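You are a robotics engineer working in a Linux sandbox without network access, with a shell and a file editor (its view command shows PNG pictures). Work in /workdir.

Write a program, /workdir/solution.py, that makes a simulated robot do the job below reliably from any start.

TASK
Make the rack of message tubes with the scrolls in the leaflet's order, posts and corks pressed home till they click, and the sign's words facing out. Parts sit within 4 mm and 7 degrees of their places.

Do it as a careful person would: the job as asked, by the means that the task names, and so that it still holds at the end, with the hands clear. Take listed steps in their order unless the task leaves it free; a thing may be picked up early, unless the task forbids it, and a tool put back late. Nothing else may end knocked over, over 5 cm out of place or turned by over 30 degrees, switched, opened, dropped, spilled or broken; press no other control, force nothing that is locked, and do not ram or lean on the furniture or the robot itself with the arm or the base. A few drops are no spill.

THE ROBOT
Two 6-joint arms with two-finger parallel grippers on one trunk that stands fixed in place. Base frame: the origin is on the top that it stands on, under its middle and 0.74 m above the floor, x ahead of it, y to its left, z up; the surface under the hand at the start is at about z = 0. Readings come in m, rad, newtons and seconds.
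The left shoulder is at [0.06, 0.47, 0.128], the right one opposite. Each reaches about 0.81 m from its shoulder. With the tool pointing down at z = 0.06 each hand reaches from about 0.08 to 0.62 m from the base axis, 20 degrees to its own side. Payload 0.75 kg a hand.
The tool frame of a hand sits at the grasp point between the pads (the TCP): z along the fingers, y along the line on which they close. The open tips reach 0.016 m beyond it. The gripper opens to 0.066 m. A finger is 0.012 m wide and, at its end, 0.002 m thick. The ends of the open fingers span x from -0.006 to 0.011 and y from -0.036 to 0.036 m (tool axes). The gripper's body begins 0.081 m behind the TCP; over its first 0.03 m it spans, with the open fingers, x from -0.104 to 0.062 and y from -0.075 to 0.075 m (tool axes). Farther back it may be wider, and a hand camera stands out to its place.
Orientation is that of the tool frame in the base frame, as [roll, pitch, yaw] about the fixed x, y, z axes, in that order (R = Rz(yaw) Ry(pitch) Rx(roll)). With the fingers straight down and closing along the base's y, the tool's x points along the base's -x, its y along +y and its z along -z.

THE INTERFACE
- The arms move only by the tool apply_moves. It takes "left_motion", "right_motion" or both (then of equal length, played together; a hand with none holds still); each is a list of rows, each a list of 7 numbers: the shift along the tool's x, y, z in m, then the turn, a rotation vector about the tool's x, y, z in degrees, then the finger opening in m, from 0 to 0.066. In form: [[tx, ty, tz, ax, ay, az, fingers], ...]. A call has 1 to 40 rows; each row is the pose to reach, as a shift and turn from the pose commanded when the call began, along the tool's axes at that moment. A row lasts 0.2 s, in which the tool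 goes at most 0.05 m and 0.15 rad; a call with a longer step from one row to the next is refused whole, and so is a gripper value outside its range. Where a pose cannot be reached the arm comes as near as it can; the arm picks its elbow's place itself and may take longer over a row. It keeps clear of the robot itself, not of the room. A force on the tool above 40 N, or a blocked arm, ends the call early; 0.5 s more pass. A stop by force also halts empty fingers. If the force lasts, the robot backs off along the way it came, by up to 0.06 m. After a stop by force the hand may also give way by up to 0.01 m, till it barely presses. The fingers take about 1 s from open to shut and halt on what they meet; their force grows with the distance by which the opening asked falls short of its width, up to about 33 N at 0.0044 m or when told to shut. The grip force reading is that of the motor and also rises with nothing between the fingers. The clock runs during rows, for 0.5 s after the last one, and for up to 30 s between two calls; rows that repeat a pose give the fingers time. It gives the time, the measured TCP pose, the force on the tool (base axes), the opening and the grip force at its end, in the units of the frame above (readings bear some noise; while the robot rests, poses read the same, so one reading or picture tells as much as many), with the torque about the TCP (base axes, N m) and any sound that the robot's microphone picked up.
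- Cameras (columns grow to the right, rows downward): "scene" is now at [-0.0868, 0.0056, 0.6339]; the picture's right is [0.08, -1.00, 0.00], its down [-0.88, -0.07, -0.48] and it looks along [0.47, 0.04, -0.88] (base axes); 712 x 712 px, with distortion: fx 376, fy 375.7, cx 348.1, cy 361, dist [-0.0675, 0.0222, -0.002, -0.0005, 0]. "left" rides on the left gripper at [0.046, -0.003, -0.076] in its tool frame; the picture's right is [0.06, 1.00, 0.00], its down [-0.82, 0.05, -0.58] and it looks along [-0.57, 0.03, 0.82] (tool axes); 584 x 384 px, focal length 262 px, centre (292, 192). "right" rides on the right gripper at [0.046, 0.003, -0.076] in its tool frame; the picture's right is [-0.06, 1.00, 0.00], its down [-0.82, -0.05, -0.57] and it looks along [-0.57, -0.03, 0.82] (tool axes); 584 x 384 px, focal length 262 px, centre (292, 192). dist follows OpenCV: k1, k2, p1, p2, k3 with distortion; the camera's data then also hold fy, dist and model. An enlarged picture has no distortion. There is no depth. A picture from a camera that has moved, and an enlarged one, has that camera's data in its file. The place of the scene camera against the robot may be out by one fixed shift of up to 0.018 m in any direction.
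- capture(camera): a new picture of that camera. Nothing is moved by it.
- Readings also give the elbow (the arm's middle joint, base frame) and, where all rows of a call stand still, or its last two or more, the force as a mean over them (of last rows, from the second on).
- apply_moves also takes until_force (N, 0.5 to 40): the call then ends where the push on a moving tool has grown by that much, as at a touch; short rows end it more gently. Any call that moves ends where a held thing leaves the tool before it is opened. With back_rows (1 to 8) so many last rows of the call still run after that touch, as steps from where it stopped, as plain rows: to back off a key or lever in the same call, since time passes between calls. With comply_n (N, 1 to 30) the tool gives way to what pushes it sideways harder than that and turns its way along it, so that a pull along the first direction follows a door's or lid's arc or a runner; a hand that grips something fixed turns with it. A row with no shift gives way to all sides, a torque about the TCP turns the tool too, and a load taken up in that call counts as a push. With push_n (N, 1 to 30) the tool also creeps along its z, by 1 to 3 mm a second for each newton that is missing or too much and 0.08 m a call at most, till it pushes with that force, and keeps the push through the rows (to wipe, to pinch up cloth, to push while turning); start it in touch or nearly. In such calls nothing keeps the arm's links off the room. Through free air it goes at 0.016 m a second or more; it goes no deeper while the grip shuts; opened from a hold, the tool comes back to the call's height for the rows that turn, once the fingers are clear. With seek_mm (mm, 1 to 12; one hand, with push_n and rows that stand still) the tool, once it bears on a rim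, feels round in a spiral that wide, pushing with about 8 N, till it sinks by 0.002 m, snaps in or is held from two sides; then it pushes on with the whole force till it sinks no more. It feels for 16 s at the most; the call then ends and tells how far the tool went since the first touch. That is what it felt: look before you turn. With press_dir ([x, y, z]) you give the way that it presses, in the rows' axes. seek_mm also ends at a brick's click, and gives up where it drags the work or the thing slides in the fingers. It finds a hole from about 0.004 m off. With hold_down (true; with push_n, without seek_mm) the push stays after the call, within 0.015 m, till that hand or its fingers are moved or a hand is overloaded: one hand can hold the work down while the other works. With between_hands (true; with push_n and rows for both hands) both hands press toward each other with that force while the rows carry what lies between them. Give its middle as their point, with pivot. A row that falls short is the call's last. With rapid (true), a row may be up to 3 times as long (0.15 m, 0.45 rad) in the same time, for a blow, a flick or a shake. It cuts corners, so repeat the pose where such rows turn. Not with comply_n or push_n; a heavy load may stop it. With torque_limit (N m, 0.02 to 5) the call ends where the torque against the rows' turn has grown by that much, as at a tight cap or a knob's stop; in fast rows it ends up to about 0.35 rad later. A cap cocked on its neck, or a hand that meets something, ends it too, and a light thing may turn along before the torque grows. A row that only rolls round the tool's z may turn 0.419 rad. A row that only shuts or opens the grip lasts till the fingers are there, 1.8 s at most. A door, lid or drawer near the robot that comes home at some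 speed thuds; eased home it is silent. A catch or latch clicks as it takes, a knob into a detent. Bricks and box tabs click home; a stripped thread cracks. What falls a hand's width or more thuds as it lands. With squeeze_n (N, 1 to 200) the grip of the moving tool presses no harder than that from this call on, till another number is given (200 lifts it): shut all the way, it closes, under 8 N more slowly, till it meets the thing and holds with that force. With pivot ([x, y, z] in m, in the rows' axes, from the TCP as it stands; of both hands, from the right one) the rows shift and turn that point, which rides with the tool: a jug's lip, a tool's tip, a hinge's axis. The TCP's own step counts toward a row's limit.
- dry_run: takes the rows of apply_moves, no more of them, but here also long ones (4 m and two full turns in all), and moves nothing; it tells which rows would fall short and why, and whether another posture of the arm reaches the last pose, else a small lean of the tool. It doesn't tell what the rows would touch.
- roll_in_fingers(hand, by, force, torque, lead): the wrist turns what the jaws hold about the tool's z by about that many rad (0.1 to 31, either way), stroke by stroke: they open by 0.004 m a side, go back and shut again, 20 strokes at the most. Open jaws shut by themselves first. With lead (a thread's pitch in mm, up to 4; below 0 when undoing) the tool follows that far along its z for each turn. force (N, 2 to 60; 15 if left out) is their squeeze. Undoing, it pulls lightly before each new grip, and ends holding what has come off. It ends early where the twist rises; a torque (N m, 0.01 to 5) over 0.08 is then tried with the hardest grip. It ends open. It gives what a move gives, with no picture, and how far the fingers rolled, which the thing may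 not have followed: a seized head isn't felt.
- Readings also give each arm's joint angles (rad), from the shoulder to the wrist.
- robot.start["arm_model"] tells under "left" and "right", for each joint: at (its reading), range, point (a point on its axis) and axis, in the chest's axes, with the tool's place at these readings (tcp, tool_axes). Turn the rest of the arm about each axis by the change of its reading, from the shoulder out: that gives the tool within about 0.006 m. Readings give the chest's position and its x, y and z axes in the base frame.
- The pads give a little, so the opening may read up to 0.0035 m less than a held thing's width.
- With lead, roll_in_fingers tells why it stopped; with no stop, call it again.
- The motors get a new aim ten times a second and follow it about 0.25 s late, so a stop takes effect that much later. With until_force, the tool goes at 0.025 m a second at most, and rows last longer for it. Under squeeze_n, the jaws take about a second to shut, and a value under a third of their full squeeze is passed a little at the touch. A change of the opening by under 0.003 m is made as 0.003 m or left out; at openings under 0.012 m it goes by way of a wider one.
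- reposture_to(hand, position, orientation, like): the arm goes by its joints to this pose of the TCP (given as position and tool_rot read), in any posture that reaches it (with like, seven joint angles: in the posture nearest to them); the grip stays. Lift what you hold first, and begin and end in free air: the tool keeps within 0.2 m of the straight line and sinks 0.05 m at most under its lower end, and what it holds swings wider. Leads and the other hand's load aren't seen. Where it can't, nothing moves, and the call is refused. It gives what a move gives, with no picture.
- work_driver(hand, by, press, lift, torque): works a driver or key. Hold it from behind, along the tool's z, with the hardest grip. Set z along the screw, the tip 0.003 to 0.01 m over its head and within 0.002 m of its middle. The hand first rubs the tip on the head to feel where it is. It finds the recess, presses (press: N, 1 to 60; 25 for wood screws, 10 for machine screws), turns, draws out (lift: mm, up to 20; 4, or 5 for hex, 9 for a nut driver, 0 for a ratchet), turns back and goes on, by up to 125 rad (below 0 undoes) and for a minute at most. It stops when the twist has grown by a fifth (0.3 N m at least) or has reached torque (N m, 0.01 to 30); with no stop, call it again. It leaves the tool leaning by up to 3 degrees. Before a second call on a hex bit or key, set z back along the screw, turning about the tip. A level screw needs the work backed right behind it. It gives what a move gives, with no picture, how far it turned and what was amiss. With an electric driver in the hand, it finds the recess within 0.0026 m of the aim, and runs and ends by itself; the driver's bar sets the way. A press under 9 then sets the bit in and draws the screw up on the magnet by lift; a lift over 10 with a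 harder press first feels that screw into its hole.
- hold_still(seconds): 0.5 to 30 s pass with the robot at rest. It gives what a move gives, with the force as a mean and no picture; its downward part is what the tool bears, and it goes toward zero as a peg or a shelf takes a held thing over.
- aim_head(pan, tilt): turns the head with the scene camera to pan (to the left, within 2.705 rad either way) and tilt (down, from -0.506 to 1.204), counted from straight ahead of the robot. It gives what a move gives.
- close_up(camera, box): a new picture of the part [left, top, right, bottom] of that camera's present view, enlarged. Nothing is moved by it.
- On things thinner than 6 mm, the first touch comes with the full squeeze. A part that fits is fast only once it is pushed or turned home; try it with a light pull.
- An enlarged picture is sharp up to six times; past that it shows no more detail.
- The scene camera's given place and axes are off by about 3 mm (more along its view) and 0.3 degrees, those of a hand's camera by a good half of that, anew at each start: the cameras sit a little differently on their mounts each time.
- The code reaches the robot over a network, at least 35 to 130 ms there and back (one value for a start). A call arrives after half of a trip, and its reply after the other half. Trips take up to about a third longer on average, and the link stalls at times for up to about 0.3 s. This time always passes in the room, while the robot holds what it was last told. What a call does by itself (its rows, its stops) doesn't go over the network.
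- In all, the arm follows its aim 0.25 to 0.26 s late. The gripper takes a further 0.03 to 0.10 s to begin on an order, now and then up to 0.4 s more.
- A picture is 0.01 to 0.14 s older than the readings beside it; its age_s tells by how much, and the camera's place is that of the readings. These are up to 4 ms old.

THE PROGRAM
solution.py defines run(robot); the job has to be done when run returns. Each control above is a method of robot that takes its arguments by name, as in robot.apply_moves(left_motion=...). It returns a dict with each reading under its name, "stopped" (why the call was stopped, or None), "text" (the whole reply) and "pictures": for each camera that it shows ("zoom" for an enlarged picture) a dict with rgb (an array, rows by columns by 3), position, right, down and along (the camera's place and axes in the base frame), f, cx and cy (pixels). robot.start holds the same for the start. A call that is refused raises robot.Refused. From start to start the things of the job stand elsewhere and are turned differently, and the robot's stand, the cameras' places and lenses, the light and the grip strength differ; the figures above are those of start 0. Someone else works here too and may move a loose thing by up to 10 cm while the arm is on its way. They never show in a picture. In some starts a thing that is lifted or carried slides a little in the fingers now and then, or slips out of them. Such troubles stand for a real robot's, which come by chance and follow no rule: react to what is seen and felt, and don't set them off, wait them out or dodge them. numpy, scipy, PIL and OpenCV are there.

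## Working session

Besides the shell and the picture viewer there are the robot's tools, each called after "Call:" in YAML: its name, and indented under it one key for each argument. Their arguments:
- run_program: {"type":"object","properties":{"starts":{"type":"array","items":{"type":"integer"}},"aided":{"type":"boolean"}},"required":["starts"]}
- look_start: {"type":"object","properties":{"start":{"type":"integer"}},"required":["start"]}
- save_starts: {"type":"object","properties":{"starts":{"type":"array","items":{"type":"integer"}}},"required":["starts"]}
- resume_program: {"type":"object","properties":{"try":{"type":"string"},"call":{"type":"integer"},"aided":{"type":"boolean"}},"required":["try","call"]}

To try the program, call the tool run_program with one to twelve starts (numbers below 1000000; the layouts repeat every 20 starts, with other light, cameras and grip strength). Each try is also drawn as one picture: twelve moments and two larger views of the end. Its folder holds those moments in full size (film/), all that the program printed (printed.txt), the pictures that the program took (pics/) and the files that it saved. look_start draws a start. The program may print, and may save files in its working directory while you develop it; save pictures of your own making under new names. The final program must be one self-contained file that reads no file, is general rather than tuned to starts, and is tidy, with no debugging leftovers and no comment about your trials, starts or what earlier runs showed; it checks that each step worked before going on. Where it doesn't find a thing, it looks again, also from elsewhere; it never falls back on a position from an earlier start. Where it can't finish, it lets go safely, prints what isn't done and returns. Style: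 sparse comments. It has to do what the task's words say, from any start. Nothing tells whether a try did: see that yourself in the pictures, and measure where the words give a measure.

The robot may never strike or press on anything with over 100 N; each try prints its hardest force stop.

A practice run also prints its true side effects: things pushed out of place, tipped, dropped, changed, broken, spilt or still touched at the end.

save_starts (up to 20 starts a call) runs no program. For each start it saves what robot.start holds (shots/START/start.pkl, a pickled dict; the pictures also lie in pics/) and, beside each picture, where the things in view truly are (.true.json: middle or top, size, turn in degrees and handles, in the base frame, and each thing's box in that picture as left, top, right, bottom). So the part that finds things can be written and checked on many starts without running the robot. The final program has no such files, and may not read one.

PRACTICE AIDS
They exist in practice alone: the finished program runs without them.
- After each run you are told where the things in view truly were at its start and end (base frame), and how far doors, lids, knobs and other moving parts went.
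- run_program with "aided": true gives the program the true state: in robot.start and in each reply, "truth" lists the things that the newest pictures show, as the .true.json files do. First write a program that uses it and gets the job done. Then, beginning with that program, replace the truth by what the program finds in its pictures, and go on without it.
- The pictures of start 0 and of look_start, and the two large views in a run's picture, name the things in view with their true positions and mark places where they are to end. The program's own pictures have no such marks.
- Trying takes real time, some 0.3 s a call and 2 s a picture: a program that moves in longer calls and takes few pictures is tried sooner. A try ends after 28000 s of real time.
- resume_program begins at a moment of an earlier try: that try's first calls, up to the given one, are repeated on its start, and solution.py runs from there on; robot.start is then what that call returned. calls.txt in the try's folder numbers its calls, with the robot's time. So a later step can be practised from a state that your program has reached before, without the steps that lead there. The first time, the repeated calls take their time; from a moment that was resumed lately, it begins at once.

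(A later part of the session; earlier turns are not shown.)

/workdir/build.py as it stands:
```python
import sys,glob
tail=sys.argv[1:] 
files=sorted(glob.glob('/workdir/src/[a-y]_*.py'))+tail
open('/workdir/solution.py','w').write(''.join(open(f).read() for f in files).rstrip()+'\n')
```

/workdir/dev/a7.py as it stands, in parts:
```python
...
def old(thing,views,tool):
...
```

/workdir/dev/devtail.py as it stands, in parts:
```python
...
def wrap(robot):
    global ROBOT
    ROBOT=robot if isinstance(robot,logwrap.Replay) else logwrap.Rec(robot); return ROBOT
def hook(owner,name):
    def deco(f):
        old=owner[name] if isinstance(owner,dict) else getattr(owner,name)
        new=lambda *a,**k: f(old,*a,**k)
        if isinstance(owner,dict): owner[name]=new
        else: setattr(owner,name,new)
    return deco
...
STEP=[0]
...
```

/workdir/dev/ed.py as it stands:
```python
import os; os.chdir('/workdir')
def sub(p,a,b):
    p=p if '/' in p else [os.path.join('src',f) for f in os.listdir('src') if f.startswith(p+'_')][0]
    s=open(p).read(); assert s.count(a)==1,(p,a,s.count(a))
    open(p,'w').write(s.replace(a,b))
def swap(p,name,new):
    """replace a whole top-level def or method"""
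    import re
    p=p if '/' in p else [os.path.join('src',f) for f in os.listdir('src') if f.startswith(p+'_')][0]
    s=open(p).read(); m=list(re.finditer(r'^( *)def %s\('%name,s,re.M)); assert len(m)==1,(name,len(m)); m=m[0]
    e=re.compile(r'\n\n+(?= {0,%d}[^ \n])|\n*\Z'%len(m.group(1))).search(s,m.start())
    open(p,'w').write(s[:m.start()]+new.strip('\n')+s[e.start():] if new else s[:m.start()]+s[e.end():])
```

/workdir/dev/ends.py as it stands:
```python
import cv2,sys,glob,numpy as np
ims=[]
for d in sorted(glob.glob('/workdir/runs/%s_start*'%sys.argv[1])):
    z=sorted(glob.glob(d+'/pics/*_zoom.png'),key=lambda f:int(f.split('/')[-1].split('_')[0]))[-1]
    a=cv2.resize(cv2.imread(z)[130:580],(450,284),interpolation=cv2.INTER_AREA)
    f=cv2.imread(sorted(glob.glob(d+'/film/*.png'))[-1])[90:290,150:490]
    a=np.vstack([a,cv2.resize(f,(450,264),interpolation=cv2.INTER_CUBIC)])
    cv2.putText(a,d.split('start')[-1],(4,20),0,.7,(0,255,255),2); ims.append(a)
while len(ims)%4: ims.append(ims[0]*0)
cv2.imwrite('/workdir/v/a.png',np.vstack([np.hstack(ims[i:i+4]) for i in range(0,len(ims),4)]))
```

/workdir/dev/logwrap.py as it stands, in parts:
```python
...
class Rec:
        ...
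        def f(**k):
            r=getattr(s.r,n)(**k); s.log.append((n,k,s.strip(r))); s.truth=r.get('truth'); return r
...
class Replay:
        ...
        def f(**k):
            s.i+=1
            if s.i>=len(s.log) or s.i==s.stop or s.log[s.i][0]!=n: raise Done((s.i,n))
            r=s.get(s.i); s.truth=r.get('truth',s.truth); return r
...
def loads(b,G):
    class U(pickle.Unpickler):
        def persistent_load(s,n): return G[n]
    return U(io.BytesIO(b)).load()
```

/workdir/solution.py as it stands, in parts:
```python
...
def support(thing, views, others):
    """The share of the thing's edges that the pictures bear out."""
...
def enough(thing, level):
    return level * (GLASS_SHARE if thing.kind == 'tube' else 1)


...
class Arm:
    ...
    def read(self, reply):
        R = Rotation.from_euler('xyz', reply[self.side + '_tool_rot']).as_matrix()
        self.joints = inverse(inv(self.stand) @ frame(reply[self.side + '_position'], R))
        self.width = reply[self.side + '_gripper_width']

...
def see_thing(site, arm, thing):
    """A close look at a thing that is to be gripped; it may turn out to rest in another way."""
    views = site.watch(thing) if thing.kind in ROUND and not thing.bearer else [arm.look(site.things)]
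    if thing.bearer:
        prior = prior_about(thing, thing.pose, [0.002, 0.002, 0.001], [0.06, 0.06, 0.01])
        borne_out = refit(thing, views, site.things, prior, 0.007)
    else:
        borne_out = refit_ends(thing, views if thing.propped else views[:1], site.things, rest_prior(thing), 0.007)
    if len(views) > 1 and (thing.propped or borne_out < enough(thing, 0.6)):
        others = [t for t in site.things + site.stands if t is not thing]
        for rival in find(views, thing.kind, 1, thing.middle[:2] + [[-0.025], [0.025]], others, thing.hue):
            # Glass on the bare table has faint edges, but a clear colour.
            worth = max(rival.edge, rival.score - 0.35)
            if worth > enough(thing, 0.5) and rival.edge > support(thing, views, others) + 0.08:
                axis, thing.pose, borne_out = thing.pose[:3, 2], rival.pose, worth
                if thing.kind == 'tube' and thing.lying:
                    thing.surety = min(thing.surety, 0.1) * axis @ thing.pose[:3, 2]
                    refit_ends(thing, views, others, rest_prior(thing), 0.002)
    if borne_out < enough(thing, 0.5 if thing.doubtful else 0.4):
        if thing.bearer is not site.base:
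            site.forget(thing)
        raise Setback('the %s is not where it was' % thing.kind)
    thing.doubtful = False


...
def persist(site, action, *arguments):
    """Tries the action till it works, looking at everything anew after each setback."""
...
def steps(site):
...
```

```bash
cd /workdir; cat > dev/d1.py <<'EOF'
exec(open('/workdir/dev/ed.py').read())
sub('h',"""    if len(views) > 1 and (thing.propped or borne_out < enough(thing, 0.6)):
""","""    needed = enough(thing, 0.5 if thing.doubtful else 0.4)
    if len(views) > 1 and (thing.propped or borne_out < enough(thing, 0.6)):
""")
sub('h',"""            if worth > enough(thing, 0.5) and rival.edge > support(thing, views, others) + 0.08:
""","""            better = borne_out < needed or rival.edge > support(thing, views, others) + 0.08
            if better and worth > enough(thing, 0.5):
""")
sub('h',"""    if borne_out < enough(thing, 0.5 if thing.doubtful else 0.4):
""","""    if borne_out < needed:
""")
EOF
python3 dev/d1.py; python3 build.py dev/devtail.py; cat > dev/d2.py <<'EOF'
import sys; sys.path.insert(0,'/workdir/dev')
exec(open('/workdir/solution.py').read())
d='/workdir/runs/'+sys.argv[1]; f=sys.argv[2]; stop=int(sys.argv[3])
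R=logwrap.Replay(d,stop); wrap(R); R.i=int(f.split('_')[1])
site=SITE=logwrap.loads(open(d+'/'+f+'.pkl','rb').read(),G); site.robot.robot=R; STEP[0]=int(f[5:7])
@hook(G,'find')
def _(old,*a,**k):
    r=old(*a,**k); print('find',[(t.middle*1e3,t.edge,t.score) for t in r]); return r
try:
    for step in list(steps(site))[STEP[0]:]: persist(site,*step)
except logwrap.Done as e: print('done',e)
print('\n'.join(LOG))
EOF
python3 dev/d2.py 087_start3 state08_278 284;  python3 dev/d2.py 087_start3 state09_371 377
```

```text
find [(array([220.9, 287.9,  13. ]), np.float64(0.31749299343766796), np.float64(0.7924920934075319))]
done (284, 'apply_moves')
[278] STEP 8 tube 0.04
[278] PLAN tube cost 7.19 left from [219.8 286.8  11.6] up -0.0 pitch 120 (array([-78.7, 326.8,  22.7]), 0) cpu 1.6
[282]   fit tube r7 [ 2.   0.9  0.2 -0.  -0.1 -3.8] 0.295 unlocated
[282]   fit tube r7 [ 3.8  0.8 -0.3  0.   0.  -5.1] 0.268 unlocated
[282] ENDS tube up -0.0 0.159 0.279 
[282]   fit tube r2 [-0.  -0.3 -1.2 -0.2 -2.  -2.4] 0.298 unlocated
[282]   fit tube r2 [ 2.4 -0.5 -1.2 -0.1 -1.2 -0.9] 0.304 unlocated
[282] ENDS tube up 0.0 0.1 0.26 
find []
setback: the tube is not where it was
done (377, 'apply_moves')
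[371] STEP 9 tube 0.08
[371] PLAN tube cost 7.38 left from [222.7 287.2  11.4] up 0.0 pitch 120 (array([-78.7, 326.8,  22.7]), 0) cpu 1.6
[375]   fit tube r7 [ 2.2  7.6  0.  -0.1  0.1 20.6] 0.141 unlocated
[375]   fit tube r7 [ 3.1  7.4  0.  -0.1  0.1 23.3] 0.137 unlocated
[375] ENDS tube up 0.0 0.103 0.0989 
[375] SETBACK the tube is not where it was
[375] RECOVER
```

```bash
cd /workdir; cp -r src src_bak_087; python3 build.py; wc -l solution.py; awk 'length>120' solution.py | wc -l; cp solution.py dev/sol088.py; grep -n "open(\|pickle\|truth" solution.py
```

```text
2296 solution.py
0
```

Call:
run_program:
  starts: [408,409,410,411,412,413,414,415]

```text
start 408: the program ran to its end; ended at 1032 s after 734 calls; force stops 0; side effects: none; picture: runs/088_start408/film.png
truly, at the start (base frame, m): rack top plate middle [0.27, 0.015, 0.021], turned -90.0 degrees; message tube middle [0.364, 0.299, 0.053], turned -152.0 degrees; pink message scroll middle [0.437, -0.292, 0.046], turned -90.0 degrees; message tube middle [0.492, 0.341, 0.053], turned -101.0 degrees; yellow message scroll middle [0.437, -0.151, 0.046], turned -90.0 degrees; message tube middle [0.382, 0.467, 0.012], turned -6.0 degrees; green message scroll middle [0.437, -0.339, 0.046], turned -90.0 degrees; message tube middle [0.487, 0.138, 0.053], turned 112.0 degrees; blue message scroll middle [0.437, -0.198, 0.046], turned -90.0 degrees; message tube middle [0.492, -0.129, 0.053], turned 9.0 degrees; purple message scroll middle [0.437, -0.245, 0.046], turned -90.0 degrees; rack sign middle [0.27, -0.225, 0.025], turned -90.0 degrees; rack post middle [0.311, 0.176, 0.019], turned 49.0 degrees; rack post middle [0.282, 0.369, 0.019], turned -82.0 degrees; cork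 stopper middle [0.503, 0.395, 0.021], turned 39.0 degrees; cork stopper middle [0.504, 0.246, 0.021], turned 19.0 degrees
truly, at the end (base frame, m): rack top plate middle [0.388, 0.016, 0.069], turned -90.0 degrees; message tube middle [0.388, 0.015, 0.063], turned -176.0 degrees; pink message scroll middle [0.386, 0.097, 0.057], turned 59.0 degrees; message tube middle [0.389, -0.025, 0.063], turned -151.0 degrees; yellow message scroll middle [0.388, 0.056, 0.057], turned -60.0 degrees; message tube middle [0.388, 0.096, 0.063], turned -70.0 degrees; green message scroll middle [0.387, 0.017, 0.057], turned -42.0 degrees; message tube middle [0.388, 0.055, 0.063], turned 101.0 degrees; blue message scroll middle [0.388, -0.024, 0.057], turned -46.0 degrees; message tube middle [0.389, -0.065, 0.063], turned 19.0 degrees; purple message scroll middle [0.388, -0.064, 0.057], turned -80.0 degrees; rack sign middle [0.354, 0.016, 0.035], turned -90.0 degrees; rack post middle [0.388, 0.125, 0.051], turned -104.0 degrees; rack post middle [0.388, -0.095, 0.051], turned 122.0 degrees; cork stopper middle [0.388, 0.096, 0.107], turned 20.0 degrees; cork stopper middle [0.388, 0.055, 0.107], turned -21.0 degrees
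setback: stopped in row 6 (left hand): the held thing left the tool; the commanded pose is now the measured one
setback: the tube is not where it was

start 409: the program ran to its end; ended at 1080 s after 746 calls; force stops 0; side effects: none; picture: runs/088_start409/film.png
truly, at the start (base frame, m): rack top plate middle [0.27, 0.015, 0.021], turned -90.0 degrees; message tube middle [0.577, 0.259, 0.012], turned -95.0 degrees; pink message scroll middle [0.437, -0.292, 0.046], turned -90.0 degrees; message tube middle [0.32, 0.429, 0.043], turned -52.0 degrees; yellow message scroll middle [0.437, -0.151, 0.046], turned -90.0 degrees; message tube middle [0.583, 0.329, 0.012], turned 90.0 degrees; green message scroll middle [0.437, -0.339, 0.046], turned -90.0 degrees; message tube middle [0.508, 0.199, 0.053], turned 150.0 degrees; blue message scroll middle [0.437, -0.198, 0.046], turned -90.0 degrees; message tube middle [0.398, 0.204, 0.053], turned 42.0 degrees; purple message scroll middle [0.437, -0.245, 0.046], turned -90.0 degrees; rack sign middle [0.27, -0.225, 0.025], turned -90.0 degrees; rack post middle [0.167, 0.254, 0.009], turned 170.0 degrees; rack post middle [0.258, 0.315, 0.019], turned 58.0 degrees; cork stopper middle [0.363, 0.317, 0.021], turned 38.0 degrees; cork stopper middle [0.325, 0.271, 0.021], turned 105.0 degrees
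truly, at the end (base frame, m): rack top plate middle [0.389, 0.015, 0.069], turned -90.0 degrees; message tube middle [0.389, 0.096, 0.063], turned 136.0 degrees; pink message scroll middle [0.388, 0.097, 0.057], turned -53.0 degrees; message tube middle [0.389, 0.015, 0.063], turned -102.0 degrees; yellow message scroll middle [0.387, 0.057, 0.057], turned -60.0 degrees; message tube middle [0.388, 0.056, 0.063], turned -43.0 degrees; green message scroll middle [0.389, 0.014, 0.057], turned -55.0 degrees; message tube middle [0.388, -0.025, 0.063], turned 119.0 degrees; blue message scroll middle [0.387, -0.027, 0.057], turned -56.0 degrees; message tube middle [0.387, -0.065, 0.063], turned 19.0 degrees; purple message scroll middle [0.388, -0.066, 0.057], turned -66.0 degrees; rack sign middle [0.355, 0.016, 0.035], turned -90.0 degrees; rack post middle [0.389, 0.125, 0.051], turned 14.0 degrees; rack post middle [0.388, -0.095, 0.051], turned 135.0 degrees; cork stopper middle [0.389, 0.096, 0.107], turned -2.0 degrees; cork stopper middle [0.388, 0.056, 0.107], turned 75.0 degrees
setback: no room for the right hand with the sign

start 410: the program ran to its end; ended at 882 s after 671 calls; force stops 0; side effects: none; picture: runs/088_start410/film.png
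truly, at the start (base frame, m): rack top plate middle [0.27, 0.015, 0.021], turned -90.0 degrees; message tube middle [0.376, 0.286, 0.053], turned -69.0 degrees; pink message scroll middle [0.437, -0.292, 0.046], turned -90.0 degrees; message tube middle [0.362, 0.401, 0.053], turned 125.0 degrees; yellow message scroll middle [0.437, -0.151, 0.046], turned -90.0 degrees; message tube middle [0.501, 0.343, 0.053], turned 25.0 degrees; green message scroll middle [0.437, -0.339, 0.046], turned -90.0 degrees; message tube middle [0.473, 0.048, 0.053], turned 146.0 degrees; blue message scroll middle [0.437, -0.198, 0.046], turned -90.0 degrees; message tube middle [0.502, 0.216, 0.053], turned -172.0 degrees; purple message scroll middle [0.437, -0.245, 0.046], turned -90.0 degrees; rack sign middle [0.27, -0.225, 0.025], turned -90.0 degrees; rack post middle [0.213, 0.087, 0.019], turned -115.0 degrees; rack post middle [0.248, 0.194, 0.019], turned 115.0 degrees; cork stopper middle [0.487, 0.268, 0.021], turned -96.0 degrees; cork stopper middle [0.501, 0.407, 0.021], turned 124.0 degrees
truly, at the end (base frame, m): rack top plate middle [0.388, 0.014, 0.069], turned -90.0 degrees; message tube middle [0.389, -0.065, 0.063], turned -99.0 degrees; pink message scroll middle [0.389, 0.096, 0.057], turned 76.0 degrees; message tube middle [0.389, 0.055, 0.063], turned 84.0 degrees; yellow message scroll middle [0.388, 0.056, 0.057], turned -44.0 degrees; message tube middle [0.388, 0.016, 0.063], turned -6.0 degrees; green message scroll middle [0.388, 0.017, 0.057], turned -50.0 degrees; message tube middle [0.388, 0.094, 0.063], turned 146.0 degrees; blue message scroll middle [0.39, -0.025, 0.057], turned -51.0 degrees; message tube middle [0.389, -0.025,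 0.063], turned 167.0 degrees; purple message scroll middle [0.389, -0.065, 0.057], turned -93.0 degrees; rack sign middle [0.354, 0.014, 0.035], turned -90.0 degrees; rack post middle [0.388, -0.095, 0.051], turned 134.0 degrees; rack post middle [0.387, 0.125, 0.051], turned -33.0 degrees; cork stopper middle [0.389, 0.055, 0.107], turned -158.0 degrees; cork stopper middle [0.388, 0.094, 0.107], turned 72.0 degrees

start 411: the program ran to its end; ended at 956 s after 698 calls; force stops 0; side effects: none; picture: runs/088_start411/film.png
truly, at the start (base frame, m): rack top plate middle [0.27, -0.035, 0.021], turned -90.0 degrees; message tube middle [0.523, 0.303, 0.053], turned -154.0 degrees; pink message scroll middle [0.437, -0.342, 0.046], turned -90.0 degrees; message tube middle [0.369, 0.281, 0.053], turned 28.0 degrees; yellow message scroll middle [0.437, -0.201, 0.046], turned -90.0 degrees; message tube middle [0.517, 0.244, 0.053], turned -106.0 degrees; green message scroll middle [0.437, -0.389, 0.046], turned -90.0 degrees; message tube middle [0.493, -0.043, 0.053], turned -8.0 degrees; blue message scroll middle [0.437, -0.248, 0.046], turned -90.0 degrees; message tube middle [0.333, 0.154, 0.053], turned -38.0 degrees; purple message scroll middle [0.437, -0.295, 0.046], turned -90.0 degrees; rack sign middle [0.27, -0.275, 0.025], turned -90.0 degrees; rack post middle [0.216, -0.149, 0.019], turned 97.0 degrees; rack post middle [0.279, 0.13, 0.019], turned 19.0 degrees; cork stopper middle [0.454, 0.379, 0.011], turned -13.0 degrees; cork stopper middle [0.384, 0.218, 0.021], turned 81.0 degrees
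truly, at the end (base frame, m): rack top plate middle [0.391, -0.035, 0.069], turned -90.0 degrees; message tube middle [0.39, 0.046, 0.063], turned 165.0 degrees; pink message scroll middle [0.39, 0.047, 0.057], turned -38.0 degrees; message tube middle [0.39, 0.005, 0.063], turned -3.0 degrees; yellow message scroll middle [0.39, 0.007, 0.057], turned -69.0 degrees; message tube middle [0.39, -0.076, 0.063], turned -146.0 degrees; green message scroll middle [0.388, -0.035, 0.057], turned -61.0 degrees; message tube middle [0.39, -0.115, 0.063], turned -7.0 degrees; blue message scroll middle [0.389, -0.075, 0.057], turned -88.0 degrees; message tube middle [0.39, -0.035, 0.063], turned -48.0 degrees; purple message scroll middle [0.389, -0.114, 0.057], turned -81.0 degrees; rack sign middle [0.356, -0.034, 0.035], turned -90.0 degrees; rack post middle [0.39, 0.075, 0.051], turned -121.0 degrees; rack post middle [0.391, -0.145, 0.051], turned 106.0 degrees; cork stopper middle [0.39, -0.115, 0.107], turned 7.0 degrees; cork stopper middle [0.39, 0.046, 0.107], turned 52.0 degrees

start 412: the program ran to its end; ended at 954 s after 678 calls; force stops 0; side effects: none; picture: runs/088_start412/film.png
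truly, at the start (base frame, m): rack top plate middle [0.27, 0.015, 0.021], turned -90.0 degrees; message tube middle [0.438, 0.274, 0.056], turned 101.0 degrees; pink message scroll middle [0.437, -0.292, 0.046], turned -90.0 degrees; message tube middle [0.523, 0.33, 0.053], turned 145.0 degrees; yellow message scroll middle [0.437, -0.151, 0.046], turned -90.0 degrees; message tube middle [0.339, 0.376, 0.053], turned -168.0 degrees; green message scroll middle [0.437, -0.339, 0.046], turned -90.0 degrees; message tube middle [0.495, 0.228, 0.053], turned -147.0 degrees; blue message scroll middle [0.437, -0.198, 0.046], turned -90.0 degrees; message tube middle [0.459, 0.123, 0.053], turned -70.0 degrees; purple message scroll middle [0.437, -0.245, 0.046], turned -90.0 degrees; rack sign middle [0.27, -0.225, 0.025], turned -90.0 degrees; rack post middle [0.29, 0.402, 0.019], turned 24.0 degrees; rack post middle [0.289, 0.361, 0.019], turned 34.0 degrees; cork stopper middle [0.486, 0.399, 0.021], turned 122.0 degrees; cork stopper middle [0.4, 0.43, 0.011], turned -146.0 degrees
truly, at the end (base frame, m): rack top plate middle [0.389, 0.016, 0.069], turned -90.0 degrees; message tube middle [0.388, 0.056, 0.063], turned 81.0 degrees; pink message scroll middle [0.389, 0.096, 0.057], turned 60.0 degrees; message tube middle [0.389, -0.065, 0.063], turned 104.0 degrees; yellow message scroll middle [0.388, 0.057, 0.057], turned -60.0 degrees; message tube middle [0.388, 0.096, 0.063], turned 142.0 degrees; green message scroll middle [0.39, 0.016, 0.057], turned -55.0 degrees; message tube middle [0.389, -0.024, 0.063], turned -166.0 degrees; blue message scroll middle [0.39, -0.025, 0.057], turned -56.0 degrees; message tube middle [0.389, 0.016, 0.063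], turned -90.0 degrees; purple message scroll middle [0.389, -0.065, 0.057], turned -80.0 degrees; rack sign middle [0.354, 0.015, 0.035], turned -90.0 degrees; rack post middle [0.388, 0.126, 0.051], turned -111.0 degrees; rack post middle [0.388, -0.094, 0.051], turned 56.0 degrees; cork stopper middle [0.388, 0.096, 0.107], turned 91.0 degrees; cork stopper middle [0.389, 0.016, 0.107], turned -164.0 degrees

start 413: the program ran to its end; ended at 905 s after 669 calls; force stops 0; side effects: none; picture: runs/088_start413/film.png
truly, at the start (base frame, m): rack top plate middle [0.27, -0.035, 0.021], turned -90.0 degrees; message tube middle [0.512, 0.26, 0.053], turned -117.0 degrees; pink message scroll middle [0.437, -0.342, 0.046], turned -90.0 degrees; message tube middle [0.387, 0.346, 0.053], turned 104.0 degrees; yellow message scroll middle [0.437, -0.201, 0.046], turned -90.0 degrees; message tube middle [0.334, 0.316, 0.053], turned 161.0 degrees; green message scroll middle [0.437, -0.389, 0.046], turned -90.0 degrees; message tube middle [0.498, 0.09, 0.053], turned 21.0 degrees; blue message scroll middle [0.437, -0.248, 0.046], turned -90.0 degrees; message tube middle [0.395, 0.147, 0.053], turned -18.0 degrees; purple message scroll middle [0.437, -0.295, 0.046], turned -90.0 degrees; rack sign middle [0.27, -0.275, 0.025], turned -90.0 degrees; rack post middle [0.31, 0.176, 0.019], turned 72.0 degrees; rack post middle [0.168, -0.063, 0.009], turned 44.0 degrees; cork stopper middle [0.479, 0.36, 0.021], turned 80.0 degrees; cork stopper middle [0.508, 0.211, 0.021], turned 152.0 degrees
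truly, at the end (base frame, m): rack top plate middle [0.389, -0.036, 0.069], turned -90.0 degrees; message tube middle [0.389, -0.075, 0.063], turned -168.0 degrees; pink message scroll middle [0.388, 0.045, 0.057], turned -36.0 degrees; message tube middle [0.388, 0.045, 0.063], turned 63.0 degrees; yellow message scroll middle [0.389, 0.005, 0.057], turned -45.0 degrees; message tube middle [0.389, 0.005, 0.063], turned 131.0 degrees; green message scroll middle [0.388, -0.037, 0.057], turned -44.0 degrees; message tube middle [0.389, -0.115, 0.063], turned 11.0 degrees; blue message scroll middle [0.388, -0.075, 0.057], turned -93.0 degrees; message tube middle [0.389, -0.036, 0.063], turned -38.0 degrees; purple message scroll middle [0.388, -0.116, 0.057], turned -93.0 degrees; rack sign middle [0.355, -0.036, 0.035], turned -90.0 degrees; rack post middle [0.388, 0.075, 0.051], turned -115.0 degrees; rack post middle [0.388, -0.145, 0.051], turned -146.0 degrees; cork stopper middle [0.389, -0.115, 0.107], turned -1.0 degrees; cork stopper middle [0.388, 0.045, 0.107], turned 132.0 degrees

start 414: the program ran to its end; ended at 977 s after 705 calls; force stops 0; side effects: none; picture: runs/088_start414/film.png
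truly, at the start (base frame, m): rack top plate middle [0.27, -0.035, 0.021], turned -90.0 degrees; message tube middle [0.363, 0.263, 0.053], turned 83.0 degrees; pink message scroll middle [0.437, -0.342, 0.046], turned -90.0 degrees; message tube middle [0.336, 0.201, 0.053], turned -121.0 degrees; yellow message scroll middle [0.437, -0.201, 0.046], turned -90.0 degrees; message tube middle [0.497, 0.24, 0.053], turned 37.0 degrees; green message scroll middle [0.437, -0.389, 0.046], turned -90.0 degrees; message tube middle [0.505, 0.147, 0.053], turned 39.0 degrees; blue message scroll middle [0.437, -0.248, 0.046], turned -90.0 degrees; message tube middle [0.501, -0.078, 0.053], turned 175.0 degrees; purple message scroll middle [0.437, -0.295, 0.046], turned -90.0 degrees; rack sign middle [0.27, -0.275, 0.025], turned -90.0 degrees; rack post middle [0.24, 0.133, 0.019], turned 116.0 degrees; rack post middle [0.178, 0.061, 0.009], turned 167.0 degrees; cork stopper middle [0.503, 0.358, 0.021], turned -151.0 degrees; cork stopper middle [0.39, 0.348, 0.021], turned -84.0 degrees
truly, at the end (base frame, m): rack top plate middle [0.388, -0.033, 0.069], turned -90.0 degrees; message tube middle [0.388, 0.007, 0.063], turned 51.0 degrees; pink message scroll middle [0.387, 0.047, 0.057], turned -44.0 degrees; message tube middle [0.387, -0.033, 0.063], turned -141.0 degrees; yellow message scroll middle [0.388, 0.008, 0.057], turned -47.0 degrees; message tube middle [0.387, 0.047, 0.063], turned 8.0 degrees; green message scroll middle [0.388, -0.035, 0.057], turned -73.0 degrees; message tube middle [0.387, -0.074, 0.063], turned 8.0 degrees; blue message scroll middle [0.387, -0.073, 0.057], turned -60.0 degrees; message tube middle [0.388, -0.112,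 0.063], turned -174.0 degrees; purple message scroll middle [0.387, -0.113, 0.057], turned -81.0 degrees; rack sign middle [0.353, -0.032, 0.035], turned -90.0 degrees; rack post middle [0.387, 0.077, 0.051], turned 8.0 degrees; rack post middle [0.387, -0.143, 0.051], turned 15.0 degrees; cork stopper middle [0.387, 0.047, 0.107], turned 180.0 degrees; cork stopper middle [0.388, 0.007, 0.107], turned -124.0 degrees

start 415: the program ran to its end; ended at 983 s after 718 calls; force stops 0; side effects: none; picture: runs/088_start415/film.png
truly, at the start (base frame, m): rack top plate middle [0.27, -0.035, 0.021], turned -90.0 degrees; message tube middle [0.491, 0.279, 0.053], turned 70.0 degrees; pink message scroll middle [0.437, -0.342, 0.046], turned -90.0 degrees; message tube middle [0.333, 0.416, 0.012], turned 0.0 degrees; yellow message scroll middle [0.437, -0.201, 0.046], turned -90.0 degrees; message tube middle [0.506, 0.419, 0.012], turned 177.0 degrees; green message scroll middle [0.437, -0.389, 0.046], turned -90.0 degrees; message tube middle [0.506, 0.08, 0.053], turned 3.0 degrees; blue message scroll middle [0.437, -0.248, 0.046], turned -90.0 degrees; message tube middle [0.346, 0.153, 0.053], turned 57.0 degrees; purple message scroll middle [0.437, -0.295, 0.046], turned -90.0 degrees; rack sign middle [0.27, -0.275, 0.025], turned -90.0 degrees; rack post middle [0.185, 0.257, 0.013], turned -137.0 degrees; rack post middle [0.206, 0.191, 0.019], turned 131.0 degrees; cork stopper middle [0.318, 0.27, 0.021], turned 149.0 degrees; cork stopper middle [0.51, 0.202, 0.021], turned 34.0 degrees
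truly, at the end (base frame, m): rack top plate middle [0.388, -0.036, 0.069], turned -90.0 degrees; message tube middle [0.388, -0.035, 0.063], turned 41.0 degrees; pink message scroll middle [0.388, 0.044, 0.057], turned -36.0 degrees; message tube middle [0.388, 0.004, 0.063], turned -174.0 degrees; yellow message scroll middle [0.387, 0.003, 0.057], turned -60.0 degrees; message tube middle [0.388, 0.045, 0.063], turned 6.0 degrees; green message scroll middle [0.388, -0.036, 0.057], turned -47.0 degrees; message tube middle [0.388, -0.116, 0.063], turned -17.0 degrees; blue message scroll middle [0.386, -0.076, 0.057], turned -90.0 degrees; message tube middle [0.388, -0.076, 0.063], turned -64.0 degrees; purple message scroll middle [0.388, -0.116, 0.057], turned -95.0 degrees; rack sign middle [0.354, -0.035, 0.035], turned -90.0 degrees; rack post middle [0.387, -0.146, 0.051], turned 144.0 degrees; rack post middle [0.388, 0.074, 0.051], turned -77.0 degrees; cork stopper middle [0.388, 0.045, 0.107], turned 140.0 degrees; cork stopper middle [0.388, 0.004, 0.107], turned 3.0 degrees
setback: the tube is not where it was
```

```bash
cd /workdir; python3 dev/ends.py 088
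```

```text
(no output)
```

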